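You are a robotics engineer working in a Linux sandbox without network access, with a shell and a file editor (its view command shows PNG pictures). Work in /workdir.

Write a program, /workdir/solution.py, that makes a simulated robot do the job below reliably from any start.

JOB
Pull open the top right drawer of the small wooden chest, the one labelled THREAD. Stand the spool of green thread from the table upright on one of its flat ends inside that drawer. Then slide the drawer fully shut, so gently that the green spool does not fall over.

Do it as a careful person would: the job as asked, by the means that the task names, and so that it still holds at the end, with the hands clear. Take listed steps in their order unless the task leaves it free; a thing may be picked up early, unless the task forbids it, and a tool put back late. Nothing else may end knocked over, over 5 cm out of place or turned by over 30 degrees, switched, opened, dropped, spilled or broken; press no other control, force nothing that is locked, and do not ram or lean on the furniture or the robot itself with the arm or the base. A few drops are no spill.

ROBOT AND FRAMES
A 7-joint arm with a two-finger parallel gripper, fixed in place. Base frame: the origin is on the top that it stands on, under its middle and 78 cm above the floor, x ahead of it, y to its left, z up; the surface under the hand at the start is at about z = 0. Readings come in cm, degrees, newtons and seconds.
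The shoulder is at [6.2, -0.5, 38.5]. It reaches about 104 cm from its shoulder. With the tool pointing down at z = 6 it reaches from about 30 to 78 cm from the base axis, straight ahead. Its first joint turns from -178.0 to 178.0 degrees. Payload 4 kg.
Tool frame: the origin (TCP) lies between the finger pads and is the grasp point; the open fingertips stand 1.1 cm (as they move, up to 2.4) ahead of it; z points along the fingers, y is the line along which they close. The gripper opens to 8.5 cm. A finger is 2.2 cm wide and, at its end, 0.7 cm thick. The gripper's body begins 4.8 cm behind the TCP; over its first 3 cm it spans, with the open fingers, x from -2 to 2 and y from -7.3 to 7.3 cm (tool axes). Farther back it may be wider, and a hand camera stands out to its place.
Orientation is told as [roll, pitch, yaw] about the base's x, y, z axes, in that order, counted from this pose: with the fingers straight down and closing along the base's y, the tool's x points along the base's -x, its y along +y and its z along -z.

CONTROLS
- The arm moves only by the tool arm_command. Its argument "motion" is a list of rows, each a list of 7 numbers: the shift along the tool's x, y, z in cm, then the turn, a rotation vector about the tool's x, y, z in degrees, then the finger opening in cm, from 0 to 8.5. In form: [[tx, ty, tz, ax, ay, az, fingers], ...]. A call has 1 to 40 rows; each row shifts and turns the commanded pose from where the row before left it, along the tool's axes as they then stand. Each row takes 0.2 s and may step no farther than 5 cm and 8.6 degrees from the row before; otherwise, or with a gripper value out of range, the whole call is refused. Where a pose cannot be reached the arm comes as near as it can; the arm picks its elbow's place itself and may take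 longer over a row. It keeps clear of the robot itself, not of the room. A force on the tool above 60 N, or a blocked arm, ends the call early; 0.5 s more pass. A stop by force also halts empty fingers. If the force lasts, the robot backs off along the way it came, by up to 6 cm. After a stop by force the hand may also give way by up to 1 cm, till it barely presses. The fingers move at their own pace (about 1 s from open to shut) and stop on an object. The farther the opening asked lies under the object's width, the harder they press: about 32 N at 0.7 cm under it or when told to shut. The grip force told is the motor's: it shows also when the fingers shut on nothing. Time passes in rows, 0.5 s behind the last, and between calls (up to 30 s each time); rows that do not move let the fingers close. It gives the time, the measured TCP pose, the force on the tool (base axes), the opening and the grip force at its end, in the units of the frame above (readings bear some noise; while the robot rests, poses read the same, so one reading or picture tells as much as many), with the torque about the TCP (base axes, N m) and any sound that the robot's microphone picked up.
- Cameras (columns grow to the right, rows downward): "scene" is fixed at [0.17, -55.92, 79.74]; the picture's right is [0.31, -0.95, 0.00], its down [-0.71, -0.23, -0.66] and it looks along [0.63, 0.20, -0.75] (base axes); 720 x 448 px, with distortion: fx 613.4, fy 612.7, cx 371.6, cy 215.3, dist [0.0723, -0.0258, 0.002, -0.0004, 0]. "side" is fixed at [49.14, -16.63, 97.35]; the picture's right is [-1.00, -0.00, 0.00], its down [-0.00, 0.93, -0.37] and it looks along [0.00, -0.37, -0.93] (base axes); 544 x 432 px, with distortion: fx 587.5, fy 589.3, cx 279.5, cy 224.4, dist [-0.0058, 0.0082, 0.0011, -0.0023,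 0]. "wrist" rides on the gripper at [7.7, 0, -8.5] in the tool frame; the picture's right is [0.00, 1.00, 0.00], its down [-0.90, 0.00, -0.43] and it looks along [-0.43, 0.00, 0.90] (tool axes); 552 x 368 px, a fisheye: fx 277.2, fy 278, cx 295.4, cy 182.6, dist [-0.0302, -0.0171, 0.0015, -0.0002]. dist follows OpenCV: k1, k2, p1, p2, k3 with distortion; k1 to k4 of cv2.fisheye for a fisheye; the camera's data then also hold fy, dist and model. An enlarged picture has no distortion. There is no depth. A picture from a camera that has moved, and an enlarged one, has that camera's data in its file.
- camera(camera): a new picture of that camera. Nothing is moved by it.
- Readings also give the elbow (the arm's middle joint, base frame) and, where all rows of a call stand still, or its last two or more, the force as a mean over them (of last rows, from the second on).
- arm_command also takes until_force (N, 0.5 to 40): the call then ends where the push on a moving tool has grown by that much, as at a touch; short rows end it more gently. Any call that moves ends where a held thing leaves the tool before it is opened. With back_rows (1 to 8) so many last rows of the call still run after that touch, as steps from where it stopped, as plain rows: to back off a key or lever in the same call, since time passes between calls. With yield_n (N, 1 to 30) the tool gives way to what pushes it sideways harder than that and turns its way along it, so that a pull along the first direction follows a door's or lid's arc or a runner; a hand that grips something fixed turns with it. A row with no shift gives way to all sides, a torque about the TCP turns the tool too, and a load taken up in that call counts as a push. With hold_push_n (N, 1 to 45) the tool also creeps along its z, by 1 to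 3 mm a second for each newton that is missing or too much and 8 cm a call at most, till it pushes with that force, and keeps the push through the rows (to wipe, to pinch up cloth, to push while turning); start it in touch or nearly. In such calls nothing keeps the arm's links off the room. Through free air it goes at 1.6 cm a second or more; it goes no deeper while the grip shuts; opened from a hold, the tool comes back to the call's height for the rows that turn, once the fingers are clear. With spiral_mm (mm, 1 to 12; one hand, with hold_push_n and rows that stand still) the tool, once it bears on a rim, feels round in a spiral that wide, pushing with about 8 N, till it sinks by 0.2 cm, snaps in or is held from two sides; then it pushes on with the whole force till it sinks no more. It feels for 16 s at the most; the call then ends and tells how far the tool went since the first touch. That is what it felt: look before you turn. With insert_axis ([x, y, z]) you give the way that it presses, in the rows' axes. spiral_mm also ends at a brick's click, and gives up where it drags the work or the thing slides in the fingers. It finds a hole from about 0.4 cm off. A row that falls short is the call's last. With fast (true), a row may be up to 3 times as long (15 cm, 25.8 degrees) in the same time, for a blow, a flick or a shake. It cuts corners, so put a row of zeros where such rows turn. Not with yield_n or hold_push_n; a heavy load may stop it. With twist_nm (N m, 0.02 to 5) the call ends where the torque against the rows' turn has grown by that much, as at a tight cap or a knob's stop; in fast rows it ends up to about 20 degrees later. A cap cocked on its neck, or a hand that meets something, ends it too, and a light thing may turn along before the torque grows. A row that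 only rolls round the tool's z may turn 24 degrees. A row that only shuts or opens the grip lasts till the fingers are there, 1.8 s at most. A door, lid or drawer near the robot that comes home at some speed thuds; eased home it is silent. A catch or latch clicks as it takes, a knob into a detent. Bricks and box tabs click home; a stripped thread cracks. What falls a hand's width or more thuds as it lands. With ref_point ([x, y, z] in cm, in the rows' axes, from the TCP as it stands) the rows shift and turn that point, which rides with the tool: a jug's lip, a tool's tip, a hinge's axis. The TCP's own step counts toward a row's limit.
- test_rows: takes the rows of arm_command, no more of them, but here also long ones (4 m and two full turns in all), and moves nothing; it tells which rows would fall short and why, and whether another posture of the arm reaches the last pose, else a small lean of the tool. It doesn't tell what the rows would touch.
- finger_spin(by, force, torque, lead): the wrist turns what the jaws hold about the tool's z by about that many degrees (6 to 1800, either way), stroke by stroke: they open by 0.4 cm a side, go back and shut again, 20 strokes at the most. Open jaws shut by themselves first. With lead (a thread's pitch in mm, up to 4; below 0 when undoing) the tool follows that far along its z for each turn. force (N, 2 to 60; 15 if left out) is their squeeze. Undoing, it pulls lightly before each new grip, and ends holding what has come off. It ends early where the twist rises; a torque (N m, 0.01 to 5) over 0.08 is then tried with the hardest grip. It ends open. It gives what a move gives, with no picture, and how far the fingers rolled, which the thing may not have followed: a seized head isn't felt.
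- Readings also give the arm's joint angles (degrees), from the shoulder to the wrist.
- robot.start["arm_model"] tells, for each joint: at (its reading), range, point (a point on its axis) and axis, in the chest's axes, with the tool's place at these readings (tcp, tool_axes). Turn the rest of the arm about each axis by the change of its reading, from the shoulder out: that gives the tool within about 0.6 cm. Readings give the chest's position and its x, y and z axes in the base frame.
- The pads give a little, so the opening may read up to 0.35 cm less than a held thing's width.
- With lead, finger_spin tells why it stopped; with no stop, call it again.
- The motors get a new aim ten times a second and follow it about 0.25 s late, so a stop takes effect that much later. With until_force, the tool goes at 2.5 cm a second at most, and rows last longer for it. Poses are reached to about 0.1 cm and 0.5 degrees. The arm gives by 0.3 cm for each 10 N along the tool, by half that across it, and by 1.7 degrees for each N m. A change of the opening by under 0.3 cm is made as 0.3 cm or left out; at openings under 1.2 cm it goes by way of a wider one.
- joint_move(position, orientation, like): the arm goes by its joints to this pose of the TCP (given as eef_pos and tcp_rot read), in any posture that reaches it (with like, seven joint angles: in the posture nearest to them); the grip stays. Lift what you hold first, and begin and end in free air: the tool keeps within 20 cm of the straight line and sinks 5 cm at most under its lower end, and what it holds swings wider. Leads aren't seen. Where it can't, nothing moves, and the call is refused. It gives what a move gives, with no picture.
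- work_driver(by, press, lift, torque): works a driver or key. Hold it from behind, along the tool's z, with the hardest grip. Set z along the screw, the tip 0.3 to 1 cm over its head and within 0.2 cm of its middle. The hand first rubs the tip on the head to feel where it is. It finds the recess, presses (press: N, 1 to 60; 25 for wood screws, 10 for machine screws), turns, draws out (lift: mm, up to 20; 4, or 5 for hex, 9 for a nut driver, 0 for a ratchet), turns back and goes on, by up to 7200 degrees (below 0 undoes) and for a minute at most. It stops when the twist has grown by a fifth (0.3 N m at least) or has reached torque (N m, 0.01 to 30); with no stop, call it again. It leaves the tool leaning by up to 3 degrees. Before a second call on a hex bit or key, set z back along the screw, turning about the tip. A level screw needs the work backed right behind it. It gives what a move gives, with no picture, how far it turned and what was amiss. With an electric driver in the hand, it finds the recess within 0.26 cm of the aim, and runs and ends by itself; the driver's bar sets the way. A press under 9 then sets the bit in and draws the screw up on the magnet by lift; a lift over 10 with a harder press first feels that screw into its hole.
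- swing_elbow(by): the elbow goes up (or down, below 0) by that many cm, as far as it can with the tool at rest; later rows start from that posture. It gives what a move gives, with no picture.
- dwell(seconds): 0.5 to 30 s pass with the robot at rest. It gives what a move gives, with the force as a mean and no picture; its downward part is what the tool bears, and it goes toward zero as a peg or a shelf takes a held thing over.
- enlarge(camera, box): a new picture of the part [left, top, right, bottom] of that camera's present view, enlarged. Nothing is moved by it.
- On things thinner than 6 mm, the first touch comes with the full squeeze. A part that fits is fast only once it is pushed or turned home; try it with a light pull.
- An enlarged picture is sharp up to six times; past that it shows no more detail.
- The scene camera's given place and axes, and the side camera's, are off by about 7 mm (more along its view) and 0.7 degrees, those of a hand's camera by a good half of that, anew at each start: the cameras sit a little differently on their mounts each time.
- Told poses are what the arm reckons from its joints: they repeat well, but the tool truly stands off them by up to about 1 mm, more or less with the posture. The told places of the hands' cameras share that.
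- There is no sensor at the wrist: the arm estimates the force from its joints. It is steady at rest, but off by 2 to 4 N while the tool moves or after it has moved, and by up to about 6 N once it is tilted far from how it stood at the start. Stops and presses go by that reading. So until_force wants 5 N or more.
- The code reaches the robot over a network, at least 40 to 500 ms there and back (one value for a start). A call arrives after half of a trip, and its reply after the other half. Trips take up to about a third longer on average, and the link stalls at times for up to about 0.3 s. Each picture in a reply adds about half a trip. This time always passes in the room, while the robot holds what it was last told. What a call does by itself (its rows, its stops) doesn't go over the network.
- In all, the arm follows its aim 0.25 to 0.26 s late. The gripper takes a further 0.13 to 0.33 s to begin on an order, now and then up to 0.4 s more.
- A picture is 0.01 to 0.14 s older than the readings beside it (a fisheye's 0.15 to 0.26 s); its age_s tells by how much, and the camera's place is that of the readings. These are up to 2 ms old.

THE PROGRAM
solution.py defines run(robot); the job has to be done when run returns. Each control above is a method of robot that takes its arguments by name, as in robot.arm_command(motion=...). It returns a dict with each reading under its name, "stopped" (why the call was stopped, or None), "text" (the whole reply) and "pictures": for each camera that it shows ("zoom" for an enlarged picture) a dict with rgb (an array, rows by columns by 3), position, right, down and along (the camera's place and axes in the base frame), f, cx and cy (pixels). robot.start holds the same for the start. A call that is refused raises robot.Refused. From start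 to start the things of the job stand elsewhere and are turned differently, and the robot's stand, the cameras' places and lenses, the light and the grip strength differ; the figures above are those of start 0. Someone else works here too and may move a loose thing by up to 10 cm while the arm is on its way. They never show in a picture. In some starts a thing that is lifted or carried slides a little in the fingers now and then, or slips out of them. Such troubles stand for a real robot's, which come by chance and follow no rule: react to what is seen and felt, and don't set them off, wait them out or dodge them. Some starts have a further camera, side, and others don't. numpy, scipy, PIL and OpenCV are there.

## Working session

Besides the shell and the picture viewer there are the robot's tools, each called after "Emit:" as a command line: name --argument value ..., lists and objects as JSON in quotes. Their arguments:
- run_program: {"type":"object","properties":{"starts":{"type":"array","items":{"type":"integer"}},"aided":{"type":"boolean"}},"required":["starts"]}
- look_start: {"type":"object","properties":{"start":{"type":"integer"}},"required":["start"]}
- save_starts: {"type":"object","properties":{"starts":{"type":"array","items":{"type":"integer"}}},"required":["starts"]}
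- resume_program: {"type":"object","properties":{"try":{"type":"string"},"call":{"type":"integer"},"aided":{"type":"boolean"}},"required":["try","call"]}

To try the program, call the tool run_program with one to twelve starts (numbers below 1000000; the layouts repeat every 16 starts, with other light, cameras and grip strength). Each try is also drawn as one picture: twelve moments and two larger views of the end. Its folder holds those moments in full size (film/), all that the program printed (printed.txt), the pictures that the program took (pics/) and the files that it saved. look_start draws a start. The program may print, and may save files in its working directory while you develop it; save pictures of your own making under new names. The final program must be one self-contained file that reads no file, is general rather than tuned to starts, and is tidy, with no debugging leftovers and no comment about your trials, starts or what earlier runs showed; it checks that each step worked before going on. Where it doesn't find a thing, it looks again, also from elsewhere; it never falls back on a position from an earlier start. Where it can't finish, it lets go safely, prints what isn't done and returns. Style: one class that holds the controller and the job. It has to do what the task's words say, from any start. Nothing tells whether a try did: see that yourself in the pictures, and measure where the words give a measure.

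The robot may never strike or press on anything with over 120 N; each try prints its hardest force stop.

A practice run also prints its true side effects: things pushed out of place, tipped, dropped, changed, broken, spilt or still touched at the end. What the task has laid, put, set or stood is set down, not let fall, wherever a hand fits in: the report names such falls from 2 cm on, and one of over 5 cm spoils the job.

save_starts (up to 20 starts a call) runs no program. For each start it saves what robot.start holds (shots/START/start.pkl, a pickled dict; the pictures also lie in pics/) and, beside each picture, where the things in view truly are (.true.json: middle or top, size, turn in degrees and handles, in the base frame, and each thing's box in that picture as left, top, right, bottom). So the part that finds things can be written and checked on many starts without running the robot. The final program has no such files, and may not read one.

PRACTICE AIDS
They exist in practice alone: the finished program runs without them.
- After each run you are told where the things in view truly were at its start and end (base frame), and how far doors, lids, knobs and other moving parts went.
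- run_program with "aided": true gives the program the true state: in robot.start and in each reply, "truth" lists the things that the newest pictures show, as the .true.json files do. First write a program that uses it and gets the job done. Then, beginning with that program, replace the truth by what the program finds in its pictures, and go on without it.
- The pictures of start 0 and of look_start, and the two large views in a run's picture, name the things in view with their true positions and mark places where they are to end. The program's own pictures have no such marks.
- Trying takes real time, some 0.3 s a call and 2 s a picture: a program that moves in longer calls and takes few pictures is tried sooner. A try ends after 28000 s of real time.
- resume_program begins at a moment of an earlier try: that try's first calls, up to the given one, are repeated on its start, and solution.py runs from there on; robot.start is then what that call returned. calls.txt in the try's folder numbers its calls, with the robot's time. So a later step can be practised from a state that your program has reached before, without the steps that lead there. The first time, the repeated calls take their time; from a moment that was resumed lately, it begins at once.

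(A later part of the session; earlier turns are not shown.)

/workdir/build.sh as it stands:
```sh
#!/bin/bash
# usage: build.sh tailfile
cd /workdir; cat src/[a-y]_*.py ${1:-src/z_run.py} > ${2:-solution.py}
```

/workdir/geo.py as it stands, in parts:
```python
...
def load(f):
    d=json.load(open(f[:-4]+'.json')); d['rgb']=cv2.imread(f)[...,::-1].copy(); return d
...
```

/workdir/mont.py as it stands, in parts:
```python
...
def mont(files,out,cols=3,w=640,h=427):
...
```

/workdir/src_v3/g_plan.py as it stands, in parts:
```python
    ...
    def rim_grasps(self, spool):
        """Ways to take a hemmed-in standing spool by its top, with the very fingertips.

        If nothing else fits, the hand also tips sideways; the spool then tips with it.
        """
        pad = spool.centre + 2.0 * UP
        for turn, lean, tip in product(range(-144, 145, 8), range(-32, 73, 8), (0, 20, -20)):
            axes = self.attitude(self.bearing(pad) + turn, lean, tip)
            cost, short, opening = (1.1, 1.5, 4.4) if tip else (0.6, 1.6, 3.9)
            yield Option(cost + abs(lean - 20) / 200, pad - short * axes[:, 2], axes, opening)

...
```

View /workdir/runs/022_start101/film.png

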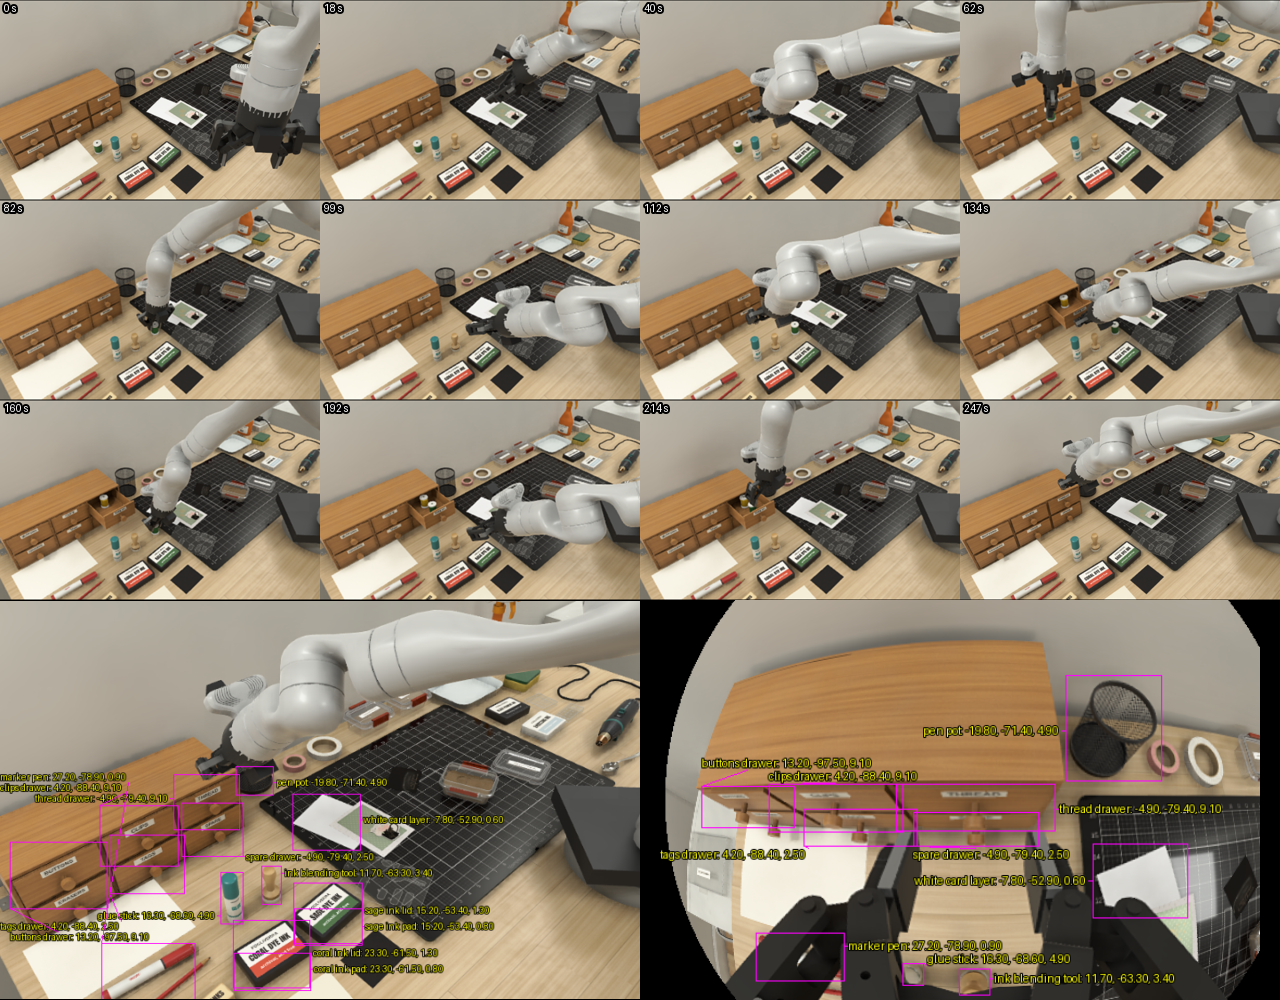

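Emit:
run_program --starts '[7308,51229,123454,400015,777776,90001,250002,999987]'

```text
start 7308: the program ran to its end; ended at 168 s after 75 calls; force stops 0; side effects: none; picture: runs/023_start7308/film.png
truly, at the start (base frame, cm): thread drawer middle [-1.3, -82.9, 9.1], slid to 0.0 (shut 0.0, open 10.5); thread spool middle [-1.3, -69.1, 2.2], turned 165.0 degrees; big dandelion stamp middle [9.9, -42.3, 0.8], turned 135.0 degrees; puffball stamp middle [7.0, -47.0, 0.8], turned 135.0 degrees; second dandelion stamp middle [11.2, -43.7, 0.8], turned 135.0 degrees; clear stamp sheet middle [11.2, -47.7, 0.6], turned 159.0 degrees; love stamp middle [14.8, -45.7, 0.8], turned 135.0 degrees; flower mug sticker middle [-1.7, -46.7, 0.8], turned 135.0 degrees; thank you stamp middle [15.5, -43.8, 0.8], turned 135.0 degrees; hello stamp middle [14.3, -48.0, 0.8], turned 135.0 degrees; wish stamp middle [12.4, -51.4, 0.8], turned 135.0 degrees; floral paper panel middle [-2.6, -49.6, 0.7], its own corners [[5.5, -47.5, 0.6], [-2.4, -41.3, 0.6], [-10.6, -51.8, 0.7], [-2.8, -58.0, 0.7]], 100% lying open; green dandelion panel middle [-2.8, -49.6, 0.7], its own corners [[3.8, -47.8, 0.7], [-2.0, -42.8, 0.7], [-9.4, -51.5, 0.7], [-3.6, -56.5, 0.7]], 100% lying open; left clip middle [-9.9, -31.6, 4.2], turned to 62.0 degrees (shut 0.0, open 95.0); sage ink lid middle [18.7, -56.9, 1.3], turned 140.0 degrees; white card layer middle [-4.3, -56.4, 0.6], its own corners [[3.9, -53.0, 0.7], [-5.5, -47.7, 0.6], [-12.4, -59.8, 0.6], [-3.0, -65.2, 0.6]], 100% lying open
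truly, at the end (base frame, cm): thread drawer middle [-1.3, -82.9, 9.1], slid to -0.0 (shut 0.0, open 10.5); thread spool middle [-1.2, -82.8, 9.9], turned 110.0 degrees; clips drawer middle [7.7, -92.0, 9.1], slid to 0.0 (shut 0.0, open 10.5); glue stick middle [19.8, -72.1, 4.9], turned 135.0 degrees; spare drawer middle [-1.3, -82.9, 2.5], slid to 0.0 (shut 0.0, open 10.5); ink blending tool middle [15.2, -66.8, 3.4], turned 135.0 degrees; tags drawer middle [7.7, -92.0, 2.5], slid to 0.0 (shut 0.0, open 10.5); spare gift tag middle [4.6, -91.4, 1.1], its own corners [[4.9, -87.8, 1.1], [0.0, -92.8, 1.1], [3.3, -96.0, 1.1], [8.2, -91.1, 1.1]], 100% lying open; pen pot middle [-16.3, -75.0, 4.9], turned 135.0 degrees; spare gift tag middle [8.3, -95.1, 1.1], its own corners [[8.6, -91.5, 1.1], [3.7, -96.4, 1.1], [6.9, -99.7, 1.1], [11.9, -94.8, 1.1]], 100% lying open; button middle [13.4, -100.2, 7.9], turned -25.0 degrees; sage ink lid middle [18.7, -56.9, 1.3], turned 140.0 degrees; white card layer middle [-4.3, -56.4, 0.6], its own corners [[3.9, -53.0, 0.7], [-5.5, -47.7, 0.6], [-12.4, -59.8, 0.6], [-3.0, -65.2, 0.6]], 100% lying open; buttons drawer middle [16.8, -101.0, 9.1], slid to 0.0 (shut 0.0, open 10.5); coral ink lid middle [26.9, -65.1, 1.3], turned 131.0 degrees; sage ink pad middle [18.7, -56.9, 0.8], turned 140.0 degrees
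truly, parts that move: thread drawer slides from 0 (shut) to 105 (open) mm: 0 at the start, 0 to 100 on the way, -0 at the end; left clip turns from 0 (shut) to 95 (open) degrees: 62 at the start, 62 to 62 on the way, 62 at the end; clips drawer slides from 0 (shut) to 105 (open) mm: 0 at the start, 0 to 0 on the way, 0 at the end; spare drawer slides from 0 (shut) to 105 (open) mm: 0 at the start, 0 to 0 on the way, 0 at the end; tags drawer slides from 0 (shut) to 105 (open) mm: 0 at the start, 0 to 0 on the way, 0 at the end; buttons drawer slides from 0 (shut) to 105 (open) mm: 0 at the start, 0 to 0 on the way, 0 at the end
The green spool stands in the THREAD drawer, and the drawer is shut.

start 51229: the program ran to its end; ended at 232 s after 104 calls; force stops 0; side effects: none; picture: runs/023_start51229/film.png
truly, at the start (base frame, cm): thread drawer middle [47.7, -59.6, 9.1], slid to 0.0 (shut 0.0, open 10.5); thread spool middle [52.0, -41.4, 2.2], turned 95.0 degrees; thread drawer top [47.7, -61.4, 7.7], turned -180.0 degrees; thread spool middle [60.0, -3.0, 2.2], turned -180.0 degrees; blank cream card middle [55.0, -16.5, 0.0], its own corners [[59.7, -13.5, 0.0], [50.7, -12.9, 0.0], [50.3, -19.5, 0.0], [59.3, -20.1, 0.0]], 100% lying open; blank black card middle [43.5, -16.5, 0.0], its own corners [[47.4, -13.0, 0.0], [39.2, -13.4, 0.0], [39.6, -20.0, 0.0], [47.8, -19.6, 0.0]], 100% lying open; kraft gift tag middle [66.5, -16.0, 0.0], its own corners [[69.1, -13.5, 0.0], [62.1, -14.0, 0.0], [62.5, -18.6, 0.0], [69.5, -18.1, 0.0]], 100% lying open; coral ink lid middle [55.0, -27.0, 1.3], turned 176.0 degrees; coral ink pad middle [55.0, -27.0, 0.8], turned 176.0 degrees; thanks wood stamp middle [66.0, -25.5, 1.3], turned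 -174.0 degrees; sage ink lid middle [43.5, -27.0, 1.3], turned -175.0 degrees; sage ink pad middle [43.5, -27.0, 0.8], turned -175.0 degrees; thank you stamp middle [31.9, -20.0, 0.8], turned 180.0 degrees; love stamp middle [32.7, -21.8, 0.8], turned 180.0 degrees; glue stick middle [55.0, -37.0, 4.9], turned -180.0 degrees; hello stamp middle [34.1, -23.9, 0.8], turned 180.0 degrees
truly, at the end (base frame, cm): thread drawer middle [47.7, -59.6, 9.1], slid to 0.0 (shut 0.0, open 10.5); thread spool middle [47.8, -58.6, 9.9], turned -78.0 degrees; glue stick middle [55.0, -37.0, 4.9], turned -180.0 degrees; ink blending tool middle [48.0, -36.5, 3.4], turned 180.0 degrees; clips drawer middle [60.5, -59.6, 9.1], slid to 0.0 (shut 0.0, open 10.5); spare drawer middle [47.7, -59.6, 2.5], slid to 0.0 (shut 0.0, open 10.5); tags drawer middle [60.5, -59.6, 2.5], slid to 0.0 (shut 0.0, open 10.5); sage ink lid middle [43.5, -27.0, 1.3], turned -175.0 degrees; coral ink lid middle [55.0, -27.0, 1.3], turned 176.0 degrees; sage ink pad middle [43.5, -27.0, 0.8], turned -175.0 degrees; coral ink pad middle [55.0, -27.0, 0.8], turned 176.0 degrees; white card layer middle [26.9, -42.9, 0.6], its own corners [[30.2, -34.7, 0.7], [19.8, -37.6, 0.6], [23.5, -51.1, 0.6], [33.9, -48.2, 0.6]], 100% lying open; pen pot middle [31.5, -64.5, 4.9], turned 180.0 degrees; wish stamp middle [35.1, -27.6, 0.8], turned 180.0 degrees; buttons drawer middle [73.3, -59.6, 9.1], slid to 0.0 (shut 0.0, open 10.5); marker pen middle [70.0, -36.6, 0.9], turned 175.0 degrees
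truly, parts that move: thread drawer slides from 0 (shut) to 105 (open) mm: 0 at the start, 0 to 97.4 on the way, 0 at the end; clips drawer slides from 0 (shut) to 105 (open) mm: 0 at the start, 0 to 0 on the way, 0 at the end; spare drawer slides from 0 (shut) to 105 (open) mm: 0 at the start, 0 to 0 on the way, 0 at the end; tags drawer slides from 0 (shut) to 105 (open) mm: 0 at the start, 0 to 0 on the way, 0 at the end; buttons drawer slides from 0 (shut) to 105 (open) mm: 0 at the start, 0 to 0 on the way, 0 at the end
The green spool stands in the THREAD drawer, and the drawer is shut.

start 123454: the program ran to its end; ended at 281 s after 124 calls; force stops 0; side effects: none; picture: runs/023_start123454/film.png
truly, at the start (base frame, cm): thread drawer middle [47.7, -59.6, 9.1], slid to 0.0 (shut 0.0, open 10.5); thread spool middle [44.7, -42.5, 2.2], turned 5.0 degrees; ink blending tool middle [48.0, -36.5, 3.4], turned 180.0 degrees; glue stick middle [55.0, -37.0, 4.9], turned 180.0 degrees; sage ink lid middle [43.5, -27.0, 1.3], turned -175.0 degrees; sage ink pad middle [43.5, -27.0, 0.8], turned -175.0 degrees; wish stamp middle [35.1, -27.6, 0.8], turned 180.0 degrees; hello stamp middle [34.1, -23.9, 0.8], turned 180.0 degrees; coral ink lid middle [55.0, -27.0, 1.3], turned 176.0 degrees; clear stamp sheet middle [31.7, -25.8, 0.6], turned -156.0 degrees; puffball stamp middle [28.2, -28.3, 0.8], turned 180.0 degrees; coral ink pad middle [55.0, -27.0, 0.8], turned 176.0 degrees; love stamp middle [32.7, -21.8, 0.8], turned 180.0 degrees; second dandelion stamp middle [28.8, -23.0, 0.8], turned 180.0 degrees; white card layer middle [26.9, -42.9, 0.6], its own corners [[30.2, -34.7, 0.7], [19.8, -37.6, 0.6], [23.5, -51.1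, 0.6], [33.9, -48.2, 0.6]], 100% lying open; thank you stamp middle [31.9, -20.0, 0.8], turned 180.0 degrees
truly, at the end (base frame, cm): thread drawer middle [47.7, -59.6, 9.1], slid to -0.0 (shut 0.0, open 10.5); thread spool middle [47.8, -58.8, 9.9], turned 34.0 degrees; glue stick middle [55.0, -37.0, 4.9], turned 180.0 degrees; ink blending tool middle [48.0, -36.5, 3.4], turned 180.0 degrees; clips drawer middle [60.5, -59.6, 9.1], slid to 0.0 (shut 0.0, open 10.5); spare drawer middle [47.7, -59.6, 2.5], slid to 0.0 (shut 0.0, open 10.5); tags drawer middle [60.5, -59.6, 2.5], slid to 0.0 (shut 0.0, open 10.5); sage ink lid middle [43.5, -27.0, 1.3], turned -175.0 degrees; coral ink lid middle [55.0, -27.0, 1.3], turned 176.0 degrees; sage ink pad middle [43.5, -27.0, 0.8], turned -175.0 degrees; coral ink pad middle [55.0, -27.0, 0.8], turned 176.0 degrees; white card layer middle [26.9, -42.9, 0.6], its own corners [[30.2, -34.7, 0.7], [19.8, -37.6, 0.6], [23.5, -51.1, 0.6], [33.9, -48.2, 0.6]], 100% lying open; pen pot middle [31.5, -64.5, 4.9], turned 180.0 degrees; wish stamp middle [35.1, -27.6, 0.8], turned 180.0 degrees; buttons drawer middle [73.3, -59.6, 9.1], slid to 0.0 (shut 0.0, open 10.5); marker pen middle [70.0, -36.6, 0.9], turned 175.0 degrees
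truly, parts that move: thread drawer slides from 0 (shut) to 105 (open) mm: 0 at the start, 0 to 98.7 on the way, -0 at the end; clips drawer slides from 0 (shut) to 105 (open) mm: 0 at the start, 0 to 0 on the way, 0 at the end; spare drawer slides from 0 (shut) to 105 (open) mm: 0 at the start, 0 to 0 on the way, 0 at the end; tags drawer slides from 0 (shut) to 105 (open) mm: 0 at the start, 0 to 0 on the way, 0 at the end; peg jaw turns from 0 (shut) to 9 (open) degrees: -0 at the start, -0 to -0 on the way, -0 at the end; peg jaw turns from 0 (shut) to 9 (open) degrees: -0 at the start, -0 to -0 on the way, -0 at the end; buttons drawer slides from 0 (shut) to 105 (open) mm: 0 at the start, 0 to 0 on the way, 0 at the end
The green spool stands in the THREAD drawer, and the drawer is shut.

start 400015: the program ran to its end; ended at 235 s after 105 calls; force stops 0; side effects: none; picture: runs/023_start400015/film.png
truly, at the start (base frame, cm): thread drawer middle [59.6, 42.7, 9.1], slid to 0.0 (shut 0.0, open 10.5); thread spool middle [41.7, 52.5, 2.2], turned -116.0 degrees; sage ink lid middle [27.0, 38.5, 1.3], turned -85.0 degrees; sage ink pad middle [27.0, 38.5, 0.8], turned -85.0 degrees; blank black card middle [16.5, 38.5, 0.0], its own corners [[13.0, 42.4, 0.0], [13.4, 34.2, 0.0], [20.0, 34.6, 0.0], [19.6, 42.8, 0.0]], 100% lying open; coral ink lid middle [27.0, 50.0, 1.3], turned -94.0 degrees; hello stamp middle [23.9, 29.1, 0.8], turned -90.0 degrees; ink blending tool middle [36.5, 43.0, 3.4], turned -90.0 degrees; glue stick middle [37.0, 50.0, 4.9], turned -90.0 degrees; wish stamp middle [27.6, 30.1, 0.8], turned -90.0 degrees; love stamp middle [21.8, 27.7, 0.8], turned -90.0 degrees; coral ink pad middle [27.0, 50.0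, 0.8], turned -94.0 degrees; thank you stamp middle [20.0, 26.9, 0.8], turned -90.0 degrees; blank cream card middle [16.5, 50.0, 0.0], its own corners [[13.5, 54.7, 0.0], [12.9, 45.7, 0.0], [19.5, 45.3, 0.0], [20.1, 54.3, 0.0]], 100% lying open; clear stamp sheet middle [25.8, 26.7, 0.6], turned -66.0 degrees; second dandelion stamp middle [23.0, 23.8, 0.8], turned -90.0 degrees
truly, at the end (base frame, cm): thread drawer middle [59.6, 42.7, 9.1], slid to -0.0 (shut 0.0, open 10.5); thread spool middle [58.7, 42.6, 9.9], turned 68.0 degrees; glue stick middle [37.0, 50.0, 4.9], turned -90.0 degrees; ink blending tool middle [36.5, 43.0, 3.4], turned -90.0 degrees; clips drawer middle [59.6, 55.5, 9.1], slid to 0.0 (shut 0.0, open 10.5); spare drawer middle [59.6, 42.7, 2.5], slid to 0.0 (shut 0.0, open 10.5); tags drawer middle [59.6, 55.5, 2.5], slid to 0.0 (shut 0.0, open 10.5); sage ink lid middle [27.0, 38.5, 1.3], turned -85.0 degrees; coral ink lid middle [27.0, 50.0, 1.3], turned -94.0 degrees; sage ink pad middle [27.0, 38.5, 0.8], turned -85.0 degrees; coral ink pad middle [27.0, 50.0, 0.8], turned -94.0 degrees; white card layer middle [42.9, 21.9, 0.6], its own corners [[34.7, 25.2, 0.7], [37.6, 14.8, 0.6], [51.1, 18.5, 0.6], [48.2, 28.9, 0.6]], 100% lying open; pen pot middle [64.5, 26.5, 4.9], turned -90.0 degrees; wish stamp middle [27.6, 30.1, 0.8], turned -90.0 degrees; buttons drawer middle [59.6, 68.3, 9.1], slid to 0.0 (shut 0.0, open 10.5); marker pen middle [36.6, 65.0, 0.9], turned -95.0 degrees
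truly, parts that move: thread drawer slides from 0 (shut) to 105 (open) mm: 0 at the start, 0 to 97.2 on the way, -0 at the end; clips drawer slides from 0 (shut) to 105 (open) mm: 0 at the start, 0 to 0 on the way, 0 at the end; tags drawer slides from 0 (shut) to 105 (open) mm: 0 at the start, 0 to 0 on the way, 0 at the end; buttons drawer slides from 0 (shut) to 105 (open) mm: 0 at the start, 0 to 0 on the way, 0 at the end; spare drawer slides from 0 (shut) to 105 (open) mm: 0 at the start, 0 to 0 on the way, 0 at the end; erasers drawer slides from 0 (shut) to 105 (open) mm: 0 at the start, 0 to 0 on the way, 0 at the end
The green spool stands in the THREAD drawer, and the drawer is shut.

start 777776: the program ran to its end; ended at 485 s after 196 calls; force stops 0; side effects: none; picture: runs/023_start777776/film.png
truly, at the start (base frame, cm): thread drawer middle [52.7, -64.6, 9.1], slid to 0.0 (shut 0.0, open 10.5); thread spool middle [64.3, -51.2, 2.2], turned 76.0 degrees; left clip middle [10.3, -34.3, 4.2], turned to 62.0 degrees (shut 0.0, open 95.0); flower mug sticker middle [26.8, -39.2, 0.8], turned 180.0 degrees; green dandelion panel middle [28.1, -42.1, 0.7], its own corners [[31.5, -36.1, 0.7], [23.8, -36.7, 0.7], [24.7, -48.1, 0.7], [32.4, -47.5, 0.7]], 100% lying open; floral paper panel middle [28.3, -41.9, 0.7], its own corners [[32.4, -34.7, 0.6], [22.5, -35.9, 0.6], [24.1, -49.2, 0.7], [34.0, -48.0, 0.7]], 100% lying open; big dandelion stamp middle [31.9, -27.9, 0.8], turned 180.0 degrees; second dandelion stamp middle [33.8, -28.0, 0.8], turned 180.0 degrees; clear stamp sheet middle [36.7, -30.8, 0.6], turned -156.0 degrees; champagne powder tub middle [5.6, -36.4, 2.7], turned -157.0 degrees; white card layer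 middle [31.9, -47.9, 0.6], its own corners [[35.2, -39.7, 0.7], [24.8, -42.6, 0.6], [28.5, -56.1, 0.6], [38.9, -53.2, 0.6]], 100% lying open; love stamp middle [37.7, -26.8, 0.8], turned 180.0 degrees; wish stamp middle [40.1, -32.6, 0.8], turned 180.0 degrees; black birthday card middle [12.0, -48.1, 0.6], its own corners [[13.8, -43.1, 0.6], [6.8, -47.4, 0.6], [10.2, -53.0, 0.6], [17.2, -48.7, 0.6]], 100% lying open; right clip middle [0.8, -38.4, 3.6], turned to 96.0 degrees (shut 0.0, open 95.0); sage ink lid middle [48.5, -32.0, 1.3], turned -175.0 degrees
truly, at the end (base frame, cm): thread drawer middle [52.7, -64.6, 9.1], slid to 0.0 (shut 0.0, open 10.5); thread spool middle [52.6, -63.7, 9.9], turned 13.0 degrees; glue stick middle [60.0, -42.0, 4.9], turned 180.0 degrees; ink blending tool middle [53.0, -41.5, 3.4], turned 180.0 degrees; clips drawer middle [65.5, -64.6, 9.1], slid to 0.0 (shut 0.0, open 10.5); spare drawer middle [52.7, -64.6, 2.5], slid to 0.0 (shut 0.0, open 10.5); tags drawer middle [65.5, -64.6, 2.5], slid to 0.0 (shut 0.0, open 10.5); sage ink lid middle [48.5, -32.0, 1.3], turned -175.0 degrees; coral ink lid middle [60.0, -32.0, 1.3], turned 176.0 degrees; sage ink pad middle [48.5, -32.0, 0.8], turned -175.0 degrees; coral ink pad middle [60.0, -32.0, 0.8], turned 176.0 degrees; white card layer middle [31.9, -47.9, 0.6], its own corners [[35.2, -39.7, 0.7], [24.8, -42.6, 0.6], [28.5, -56.1, 0.6], [38.9, -53.2, 0.6]], 100% lying open; pen pot middle [36.5, -69.5, 4.9], turned 180.0 degrees; wish stamp middle [40.1, -32.6, 0.8], turned 180.0 degrees; buttons drawer middle [78.3, -64.6, 9.1], slid to 0.0 (shut 0.0, open 10.5); marker pen middle [75.0, -41.6, 0.9], turned 175.0 degrees
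truly, parts that move: thread drawer slides from 0 (shut) to 105 (open) mm: 0 at the start, 0 to 99.9 on the way, 0 at the end; left clip turns from 0 (shut) to 95 (open) degrees: 62 at the start, 62 to 62 on the way, 62 at the end; right clip turns from 0 (shut) to 95 (open) degrees: 96 at the start, 96 to 96 on the way, 96 at the end; clips drawer slides from 0 (shut) to 105 (open) mm: 0 at the start, 0 to 0 on the way, 0 at the end; tags drawer slides from 0 (shut) to 105 (open) mm: 0 at the start, 0 to 0 on the way, 0 at the end; buttons drawer slides from 0 (shut) to 105 (open) mm: 0 at the start, 0 to 0 on the way, 0 at the end; spare drawer slides from 0 (shut) to 105 (open) mm: 0 at the start, 0 to 0 on the way, 0 at the end; erasers drawer slides from 0 (shut) to 105 (open) mm: 0 at the start, 0 to 0 on the way, 0 at the end
The green spool stands in the THREAD drawer, and the drawer is shut.

start 90001: the program ran to its end; ended at 152 s after 71 calls; force stops 0; side effects: none; picture: runs/023_start90001/film.png
truly, at the start (base frame, cm): thread drawer middle [52.7, -64.6, 9.1], slid to 0.0 (shut 0.0, open 10.5); thread spool middle [42.6, -43.5, 2.2], turned 124.0 degrees; thread drawer top [52.7, -66.4, 7.7], turned 180.0 degrees; thread spool middle [65.0, -8.0, 2.2], turned 180.0 degrees; blank black card middle [48.5, -21.5, 0.0], its own corners [[52.4, -18.0, 0.0], [44.2, -18.4, 0.0], [44.6, -25.0, 0.0], [52.8, -24.6, 0.0]], 100% lying open; blank cream card middle [60.0, -21.5, 0.0], its own corners [[64.7, -18.5, 0.0], [55.7, -17.9, 0.0], [55.3, -24.5, 0.0], [64.2, -25.1, 0.0]], 100% lying open; kraft gift tag middle [71.5, -21.0, 0.0], its own corners [[74.1, -18.5, 0.0], [67.1, -19.0, 0.0], [67.5, -23.6, 0.0], [74.4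, -23.1, 0.0]], 100% lying open; sage ink lid middle [48.5, -32.0, 1.3], turned -175.0 degrees; thank you stamp middle [36.9, -25.0, 0.8], turned 180.0 degrees; coral ink lid middle [60.0, -32.0, 1.3], turned 176.0 degrees; love stamp middle [37.7, -26.8, 0.8], turned 180.0 degrees; sage ink pad middle [48.5, -32.0, 0.8], turned -175.0 degrees; coral ink pad middle [60.0, -32.0, 0.8], turned 176.0 degrees; thanks wood stamp middle [71.0, -30.5, 1.3], turned -174.0 degrees; wish stamp middle [40.1, -32.6, 0.8], turned 180.0 degrees; clear stamp sheet middle [36.7, -30.8, 0.6], turned -156.0 degrees
truly, at the end (base frame, cm): thread drawer middle [52.7, -64.6, 9.1], slid to 0.0 (shut 0.0, open 10.5); thread spool middle [52.9, -63.7, 9.9], turned 140.0 degrees; glue stick middle [60.0, -42.0, 4.9], turned 180.0 degrees; ink blending tool middle [53.0, -41.5, 3.4], turned 180.0 degrees; clips drawer middle [65.5, -64.6, 9.1], slid to 0.0 (shut 0.0, open 10.5); spare drawer middle [52.7, -64.6, 2.5], slid to 0.0 (shut 0.0, open 10.5); tags drawer middle [65.5, -64.6, 2.5], slid to 0.0 (shut 0.0, open 10.5); spare gift tag middle [62.9, -66.4, 1.1], its own corners [[60.6, -63.6, 1.1], [60.6, -70.6, 1.1], [65.2, -70.6, 1.1], [65.2, -63.6, 1.1]], 100% lying open; sage ink lid middle [48.5, -32.0, 1.3], turned -175.0 degrees; coral ink lid middle [60.0, -32.0, 1.3], turned 176.0 degrees; sage ink pad middle [48.5, -32.0, 0.8], turned -175.0 degrees; spare gift tag middle [68.1, -66.4, 1.1], its own corners [[65.8, -63.6, 1.1], [65.8, -70.6, 1.1], [70.4, -70.6, 1.1], [70.4, -63.6, 1.1]], 100% lying open; white card layer middle [31.9, -47.9, 0.6], its own corners [[35.2, -39.7, 0.7], [24.8, -42.6, 0.6], [28.5, -56.1, 0.6], [38.9, -53.2, 0.6]], 100% lying open; pen pot middle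 [36.5, -69.5, 4.9], turned 180.0 degrees; wish stamp middle [40.1, -32.6, 0.8], turned 180.0 degrees; buttons drawer middle [78.3, -64.6, 9.1], slid to 0.0 (shut 0.0, open 10.5)
truly, parts that move: thread drawer slides from 0 (shut) to 105 (open) mm: 0 at the start, 0 to 97.9 on the way, 0 at the end; clips drawer slides from 0 (shut) to 105 (open) mm: 0 at the start, 0 to 0 on the way, 0 at the end; spare drawer slides from 0 (shut) to 105 (open) mm: 0 at the start, 0 to 0 on the way, 0 at the end; tags drawer slides from 0 (shut) to 105 (open) mm: 0 at the start, 0 to 0 on the way, 0 at the end; buttons drawer slides from 0 (shut) to 105 (open) mm: 0 at the start, 0 to 0 on the way, 0 at the end
The green spool stands in the THREAD drawer, and the drawer is shut.

start 250002: the program ran to its end; ended at 232 s after 105 calls; force stops 0; side effects: none; picture: runs/023_start250002/film.png
truly, at the start (base frame, cm): thread drawer middle [-4.9, -79.4, 9.1], slid to 0.0 (shut 0.0, open 10.5); thread spool middle [12.5, -77.9, 2.2], turned -172.0 degrees; thank you stamp middle [12.0, -40.3, 0.8], turned 135.0 degrees; love stamp middle [11.3, -42.1, 0.8], turned 135.0 degrees; second dandelion stamp middle [7.7, -40.1, 0.8], turned 135.0 degrees; clear stamp sheet middle [7.7, -44.2, 0.6], turned 159.0 degrees; wish stamp middle [8.9, -47.8, 0.8], turned 135.0 degrees; blank black card middle [22.6, -46.0, 0.0], its own corners [[27.9, -46.3, 0.0], [21.8, -40.8, 0.0], [17.4, -45.7, 0.0], [23.5, -51.2, 0.0]], 100% lying open; big dandelion stamp middle [6.4, -38.7, 0.8], turned 135.0 degrees; sage ink lid middle [15.2, -53.4, 1.3], turned 140.0 degrees; sage ink pad middle [15.2, -53.4, 0.8], turned 140.0 degrees; blank cream card middle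 [30.8, -54.1, 0.0], its own corners [[36.2, -55.3, 0.0], [30.3, -48.5, 0.0], [25.3, -52.9, 0.0], [31.2, -59.7, 0.0]], 100% lying open; ink blending tool middle [11.7, -63.3, 3.4], turned 135.0 degrees; coral ink lid middle [23.3, -61.5, 1.3], turned 131.0 degrees; flower mug sticker middle [-5.2, -43.2, 0.8], turned 135.0 degrees; coral ink pad middle [23.3, -61.5, 0.8], turned 131.0 degrees
truly, at the end (base frame, cm): thread drawer middle [-4.9, -79.4, 9.1], slid to 0.0 (shut 0.0, open 10.5); thread spool middle [-4.2, -78.8, 9.9], turned 152.0 degrees; clips drawer middle [4.2, -88.4, 9.1], slid to 0.0 (shut 0.0, open 10.5); glue stick middle [16.3, -68.6, 4.9], turned 135.0 degrees; spare drawer middle [-4.9, -79.4, 2.5], slid to 0.0 (shut 0.0, open 10.5); ink blending tool middle [11.7, -63.3, 3.4], turned 135.0 degrees; tags drawer middle [4.2, -88.4, 2.5], slid to 0.0 (shut 0.0, open 10.5); pen pot middle [-19.8, -71.4, 4.9], turned 135.0 degrees; sage ink lid middle [15.2, -53.4, 1.3], turned 140.0 degrees; white card layer middle [-7.8, -52.9, 0.6], its own corners [[0.4, -49.5, 0.7], [-9.0, -44.1, 0.6], [-15.9, -56.3, 0.6], [-6.6, -61.6, 0.6]], 100% lying open; buttons drawer middle [13.2, -97.5, 9.1], slid to 0.0 (shut 0.0, open 10.5); coral ink lid middle [23.3, -61.5, 1.3], turned 131.0 degrees; sage ink pad middle [15.2, -53.4, 0.8], turned 140.0 degrees; coral ink pad middle [23.3, -61.5, 0.8], turned 131.0 degrees; wish stamp middle [8.9, -47.8, 0.8], turned 135.0 degrees; large ivory card sheet middle [21.0, -87.2, 0.0], its own corners [[33.6, -89.9, 0.0], [18.3, -74.6, 0.0], [8.4, -84.5, 0.0], [23.7, -99.8, 0.0]], 100% lying open
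truly, parts that move: thread drawer slides from 0 (shut) to 105 (open) mm: 0 at the start, 0 to 98.4 on the way, 0 at the end; clips drawer slides from 0 (shut) to 105 (open) mm: 0 at the start, 0 to 0 on the way, 0 at the end; tags drawer slides from 0 (shut) to 105 (open) mm: 0 at the start, 0 to 0 on the way, 0 at the end; buttons drawer slides from 0 (shut) to 105 (open) mm: 0 at the start, 0 to 0 on the way, 0 at the end; spare drawer slides from 0 (shut) to 105 (open) mm: 0 at the start, 0 to 0 on the way, 0 at the end; erasers drawer slides from 0 (shut) to 105 (open) mm: 0 at the start, 0 to 0 on the way, 0 at the end; peg jaw turns from 0 (shut) to 9 (open) degrees: -0 at the start, -0 to -0 on the way, -0 at the end; peg jaw turns from 0 (shut) to 9 (open) degrees: -0 at the start, -0 to -0 on the way, -0 at the end
The green spool stands in the THREAD drawer, and the drawer is shut.

start 999987: the program ran to its end; ended at 267 s after 121 calls; force stops 0; side effects: none; picture: runs/023_start999987/film.png
truly, at the start (base frame, cm): thread drawer middle [-4.9, -86.5, 9.1], slid to 0.0 (shut 0.0, open 10.5); thread spool middle [1.4, -73.5, 2.2], turned 144.0 degrees; left clip middle [-13.4, -35.1, 4.2], turned to 62.0 degrees (shut 0.0, open 95.0); champagne powder tub middle [-18.2, -33.2, 2.7], turned 158.0 degrees; black birthday card middle [-21.9, -46.0, 0.6], its own corners [[-17.2, -43.8, 0.6], [-25.1, -41.9, 0.6], [-26.7, -48.3, 0.6], [-18.7, -50.2, 0.6]], 100% lying open; right clip middle [-23.1, -31.3, 3.6], turned to 96.0 degrees (shut 0.0, open 95.0); flower mug sticker middle [-5.2, -50.3, 0.8], turned 135.0 degrees; green dandelion panel middle [-6.3, -53.2, 0.7], its own corners [[0.3, -51.3, 0.7], [-5.5, -46.3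, 0.7], [-12.9, -55.0, 0.7], [-7.1, -60.0, 0.7]], 100% lying open; floral paper panel middle [-6.1, -53.2, 0.7], its own corners [[2.0, -51.0, 0.6], [-5.9, -44.8, 0.6], [-14.2, -55.3, 0.7], [-6.3, -61.5, 0.7]], 100% lying open; white card layer middle [-7.8, -59.9, 0.6], its own corners [[0.4, -56.5, 0.7], [-9.0, -51.2, 0.6], [-15.9, -63.4, 0.6], [-6.6, -68.7, 0.6]], 100% lying open; puffball stamp middle [3.5, -50.5, 0.8], turned 135.0 degrees; big dandelion stamp middle [6.4, -45.8, 0.8], turned 135.0 degrees; second dandelion stamp middle [7.7, -47.2, 0.8], turned 135.0 degrees; clear stamp sheet middle [7.7, -51.3, 0.6], turned 159.0 degrees; wish stamp middle [8.9, -54.9, 0.8], turned 135.0 degrees; buttons tub left clip middle [-41.0, -50.9, 4.1], turned to -0.0 degrees (shut 0.0, open 95.0)
truly, at the end (base frame, cm): thread drawer middle [-4.9, -86.5, 9.1], slid to 0.0 (shut 0.0, open 10.5); thread spool middle [-4.3, -85.7, 9.9], turned 89.0 degrees; glue stick middle [16.3, -75.7, 4.9], turned 135.0 degrees; clips drawer middle [4.2, -95.5, 9.1], slid to 0.0 (shut 0.0, open 10.5); ink blending tool middle [11.7, -70.4, 3.4], turned 135.0 degrees; spare drawer middle [-4.9, -86.5, 2.5], slid to 0.0 (shut 0.0, open 10.5); tags drawer middle [4.2, -95.5, 2.5], slid to 0.0 (shut 0.0, open 10.5); pen pot middle [-19.8, -78.5, 4.9], turned 135.0 degrees; sage ink lid middle [15.2, -60.5, 1.3], turned 140.0 degrees; coral ink lid middle [23.3, -68.6, 1.3], turned 131.0 degrees; sage ink pad middle [15.2, -60.5, 0.8], turned 140.0 degrees; white card layer middle [-7.8, -59.9, 0.6], its own corners [[0.4, -56.5, 0.7], [-9.0, -51.2, 0.6], [-15.9, -63.4, 0.6], [-6.6, -68.7, 0.6]], 100% lying open; coral ink pad middle [23.3, -68.6, 0.8], turned 131.0 degrees; buttons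 drawer middle [13.2, -104.6, 9.1], slid to 0.0 (shut 0.0, open 10.5); wish stamp middle [8.9, -54.9, 0.8], turned 135.0 degrees; large ivory card sheet middle [21.0, -94.3, 0.0], its own corners [[33.6, -96.9, 0.0], [18.3, -81.7, 0.0], [8.4, -91.6, 0.0], [23.7, -106.8, 0.0]], 100% lying open
truly, parts that move: thread drawer slides from 0 (shut) to 105 (open) mm: 0 at the start, 0 to 100.9 on the way, 0 at the end; left clip turns from 0 (shut) to 95 (open) degrees: 62 at the start, 62 to 62 on the way, 62 at the end; right clip turns from 0 (shut) to 95 (open) degrees: 96 at the start, 96 to 96 on the way, 96 at the end; buttons tub left clip turns from 0 (shut) to 95 (open) degrees: -0 at the start, -0 to -0 on the way, -0 at the end; spare drawer slides from 0 (shut) to 105 (open) mm: 0 at the start, 0 to 0 on the way, 0 at the end; clips drawer slides from 0 (shut) to 105 (open) mm: 0 at the start, 0 to 0 on the way, 0 at the end; tags drawer slides from 0 (shut) to 105 (open) mm: 0 at the start, 0 to 0 on the way, 0 at the end; peg jaw turns from 0 (shut) to 9 (open) degrees: -0 at the start, -0 to -0 on the way, -0 at the end
The green spool stands in the THREAD drawer, and the drawer is shut.
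```

View /workdir/runs/023_start777776/film.png

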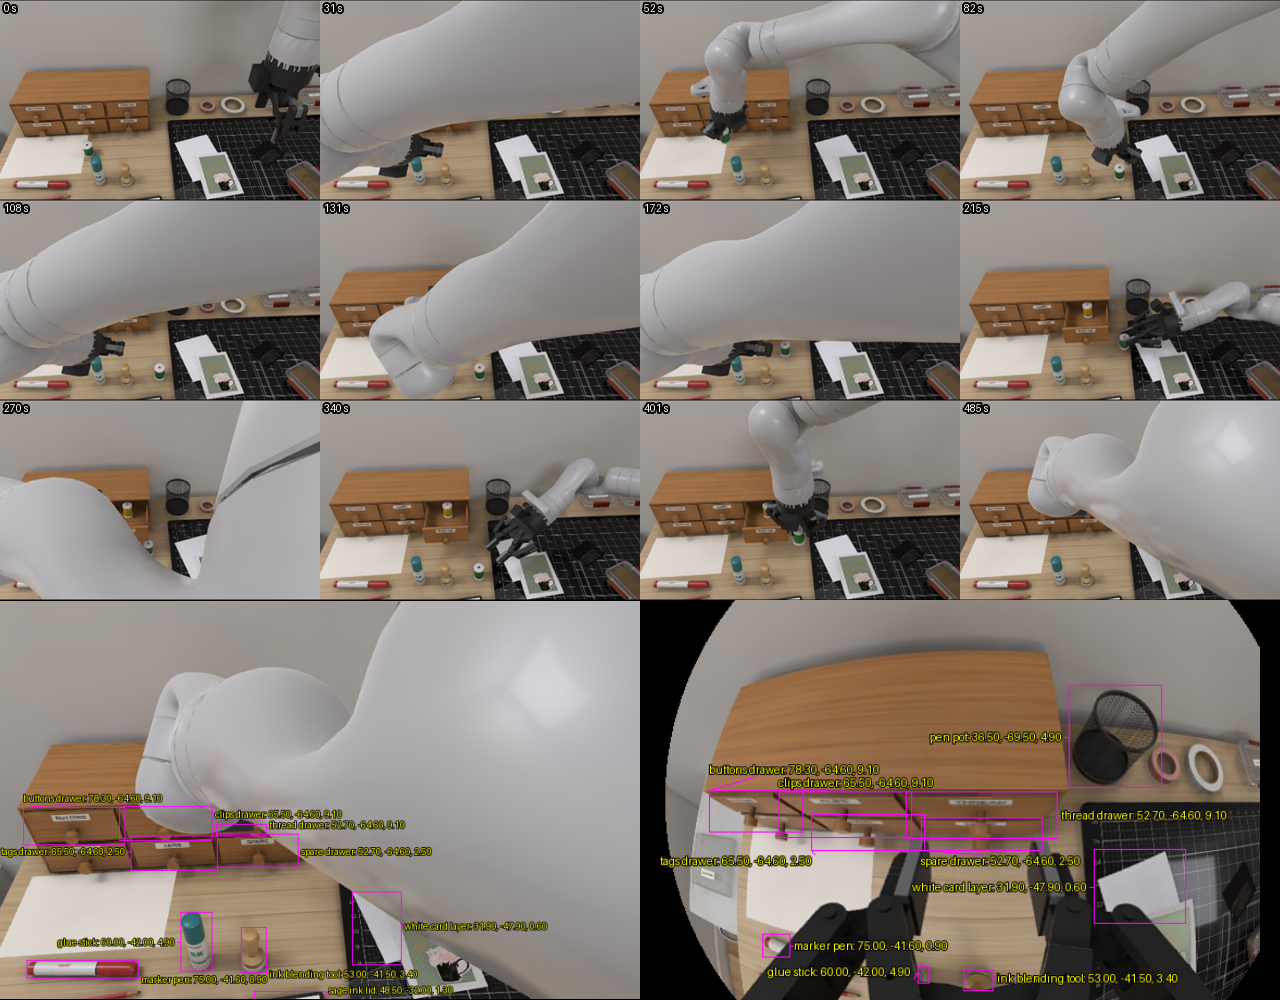

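```bash
cd /workdir && cp solution.py final_v3.py; cat mont.py | head -30; ls runs/023_start777776/pics/*.png | wc -l; python3 -c "
import json,glob
for f in sorted(glob.glob('runs/023_start777776/pics/*.json'))[:2]: print(f,json.load(open(f)))"; grep camera runs/023_start777776/calls.txt | awk '{printf "%s@%s ",$1,$2}'
```

```text
import cv2, numpy as np, sys, os
def mont(files,out,cols=3,w=640,h=427):
    ims=[]
    for f in files:
        im=cv2.imread(f) if isinstance(f,str) else f
        k=min(w/im.shape[1],h/im.shape[0]); im=cv2.resize(im,None,fx=k,fy=k,interpolation=cv2.INTER_AREA if k<1 else cv2.INTER_CUBIC)
        c=np.zeros((h,w,3),np.uint8); c[:im.shape[0],:im.shape[1]]=im[:h,:w]
        if isinstance(f,str): cv2.putText(c,os.path.basename(f)[:-4],(3,16),0,0.55,(0,255,255),1)
        ims.append(c)
    while len(ims)%cols: ims.append(ims[0]*0)
    cv2.imwrite(out,np.vstack([np.hstack(ims[i:i+cols]) for i in range(0,len(ims),cols)]),[1,92])
if __name__=='__main__':
    mont(sys.argv[3:],sys.argv[1],int(sys.argv[2]))
62
runs/023_start777776/pics/000_scene.json {'position': [45.88, 1.95, 67.89], 'right': [-0.9976, 0.0698, 0.0], 'down': [0.046, 0.6569, -0.7526], 'along': [-0.0526, -0.7507, -0.6585], 'f': 613.4, 'cx': 371.6, 'cy': 215.3, 'fy': 612.7, 'dist': [0.0723, -0.0258, 0.002, -0.0004, 0], 'model': 'radial', 'age_s': 0.036}
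runs/023_start777776/pics/000_side.json {'position': [23.59, -60.18, 87.45], 'right': [0.6015, -0.7989, 0.0], 'down': [-0.7293, -0.5491, -0.4082], 'along': [0.3261, 0.2456, -0.9129], 'f': 587.5, 'cx': 279.5, 'cy': 224.4, 'fy': 589.3, 'dist': [-0.0058, 0.0082, 0.0011, -0.0023, 0], 'model': 'radial', 'age_s': 0.033}
2@6.8 4@9.8 6@13.4 8@17.4 10@20.4 12@23.8 15@35.3 17@41.2 19@47.3 24@57.3 27@63.2 36@88.4 38@91.8 40@95.8 42@98.8 44@102.2 53@129.3 57@135.7 60@142.0 62@147.7 66@157.6 68@161.0 70@165.1 72@168.2 74@172.1 77@176.9 81@196.7 83@203.9 85@210.1 90@220.8 102@255.8 104@259.3 106@263.3 108@266.3 110@269.6 113@274.3 117@292.4 119@299.3 121@305.4 126@315.4 129@321.7 139@353.6 141@357.0 143@361.1 145@364.1 147@367.4 150@372.4 153@381.7 155@387.4 157@393.6 162@403.4 165@409.6 174@430.6 176@434.0 178@438.2 180@441.2 182@444.4 185@449.1 195@482.2 
```

```bash
cd /workdir && ls runs/023_start777776/pics/*.png | xargs -n1 basename | tr '\n' ' '; sed -n 84,102p runs/023_start777776/calls.txt | tr '\n' ';'; python3 - <<'E'
import glob
from mont import mont
f=sorted(glob.glob('runs/023_start777776/pics/*_wrist.png'))
print(len(f))
mont([f[i] for i in (19,20,27,29,30,31,37,39,40)],'view/a.jpg',3,420,280)
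E
```

```text
000_scene.png 000_side.png 000_wrist.png 003_wrist.png 005_wrist.png 008_wrist.png 010_wrist.png 013_wrist.png 015_wrist.png 019_wrist.png 022_wrist.png 025_wrist.png 031_wrist.png 035_wrist.png 048_wrist.png 050_wrist.png 053_wrist.png 055_wrist.png 058_wrist.png 070_wrist.png 075_wrist.png 079_wrist.png 081_wrist.png 086_wrist.png 089_wrist.png 091_wrist.png 093_wrist.png 096_wrist.png 099_wrist.png 104_wrist.png 107_wrist.png 109_wrist.png 115_wrist.png 129_wrist.png 132_wrist.png 134_wrist.png 136_wrist.png 138_wrist.png 142_wrist.png 147_wrist.png 149_wrist.png 152_wrist.png 157_wrist.png 161_wrist.png 172_wrist.png 174_wrist.png 177_wrist.png 179_wrist.png 181_wrist.png 184_wrist.png 188_wrist.png 190_wrist.png 192_wrist.png 198_wrist.png 201_wrist.png 211_wrist.png 213_wrist.png 215_wrist.png 217_wrist.png 219_wrist.png 223_wrist.png 234_wrist.png 84 209.7 s arm_command;85 210.1 s camera;86 212.6 s arm_command;87 215.2 s arm_command;88 218.8 s arm_command;89 220.3 s arm_command;90 220.8 s camera;91 222.6 s arm_command;92 224.1 s arm_command;93 230.6 s arm_command;94 233.8 s arm_command;95 237.0 s arm_command;96 238.5 s arm_command;97 240.5 s arm_command;98 242.8 s arm_command;99 246.4 s arm_command;100 251.3 s arm_command;101 255.3 s arm_command;102 255.8 s camera;60
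```

View /workdir/view/a.jpg

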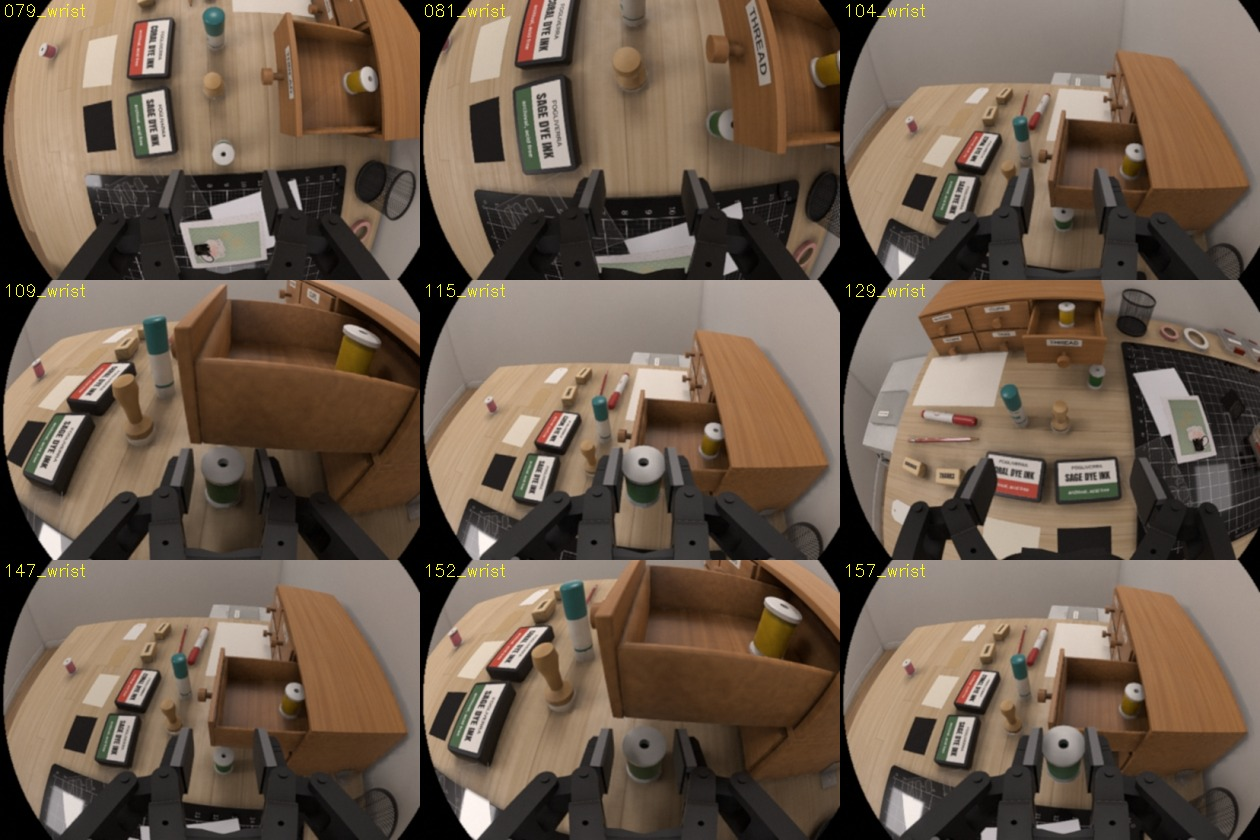

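```bash
cd /workdir && python3 - <<'E'
import json,numpy as np
for n in ('109','115','152','157'):
    d=json.load(open(f'runs/023_start777776/pics/{n}_wrist.json'))
    a,dn=np.array(d['along']),np.array(d['down'])
    z=0.9*a-0.43*dn; z/=np.linalg.norm(z)
    print(n,np.round(z,3),np.degrees(np.arccos(-z[2])).round(1), d['position'], np.round(d['right'],2))
E
```

```text
109 [ 0.944  0.1   -0.314] 71.7 [40.59, -51.21, 14.54] [ 0.11 -0.99 -0.  ]
115 [ 0.947  0.095 -0.308] 72.1 [34.8, -51.77, 29.48] [ 0.1 -1.   0. ]
152 [ 0.896  0.083 -0.435] 64.2 [41.06, -51.02, 15.54] [ 0.09 -1.   -0.  ]
157 [ 0.896  0.081 -0.436] 64.2 [35.66, -51.52, 30.08] [ 0.09 -1.    0.  ]
```

```bash
cd /workdir && sed -i 's/range(-32, 73, 8)/range(-32, 65, 8)/' src/g_plan.py && ./build.sh && diff final_v3.py solution.py; python3 -c "import solution"
```

```text
1057c1057
<         for turn, lean, tip in product(range(-144, 145, 8), range(-32, 73, 8), (0, 20, -20)):
---
>         for turn, lean, tip in product(range(-144, 145, 8), range(-32, 65, 8), (0, 20, -20)):
```

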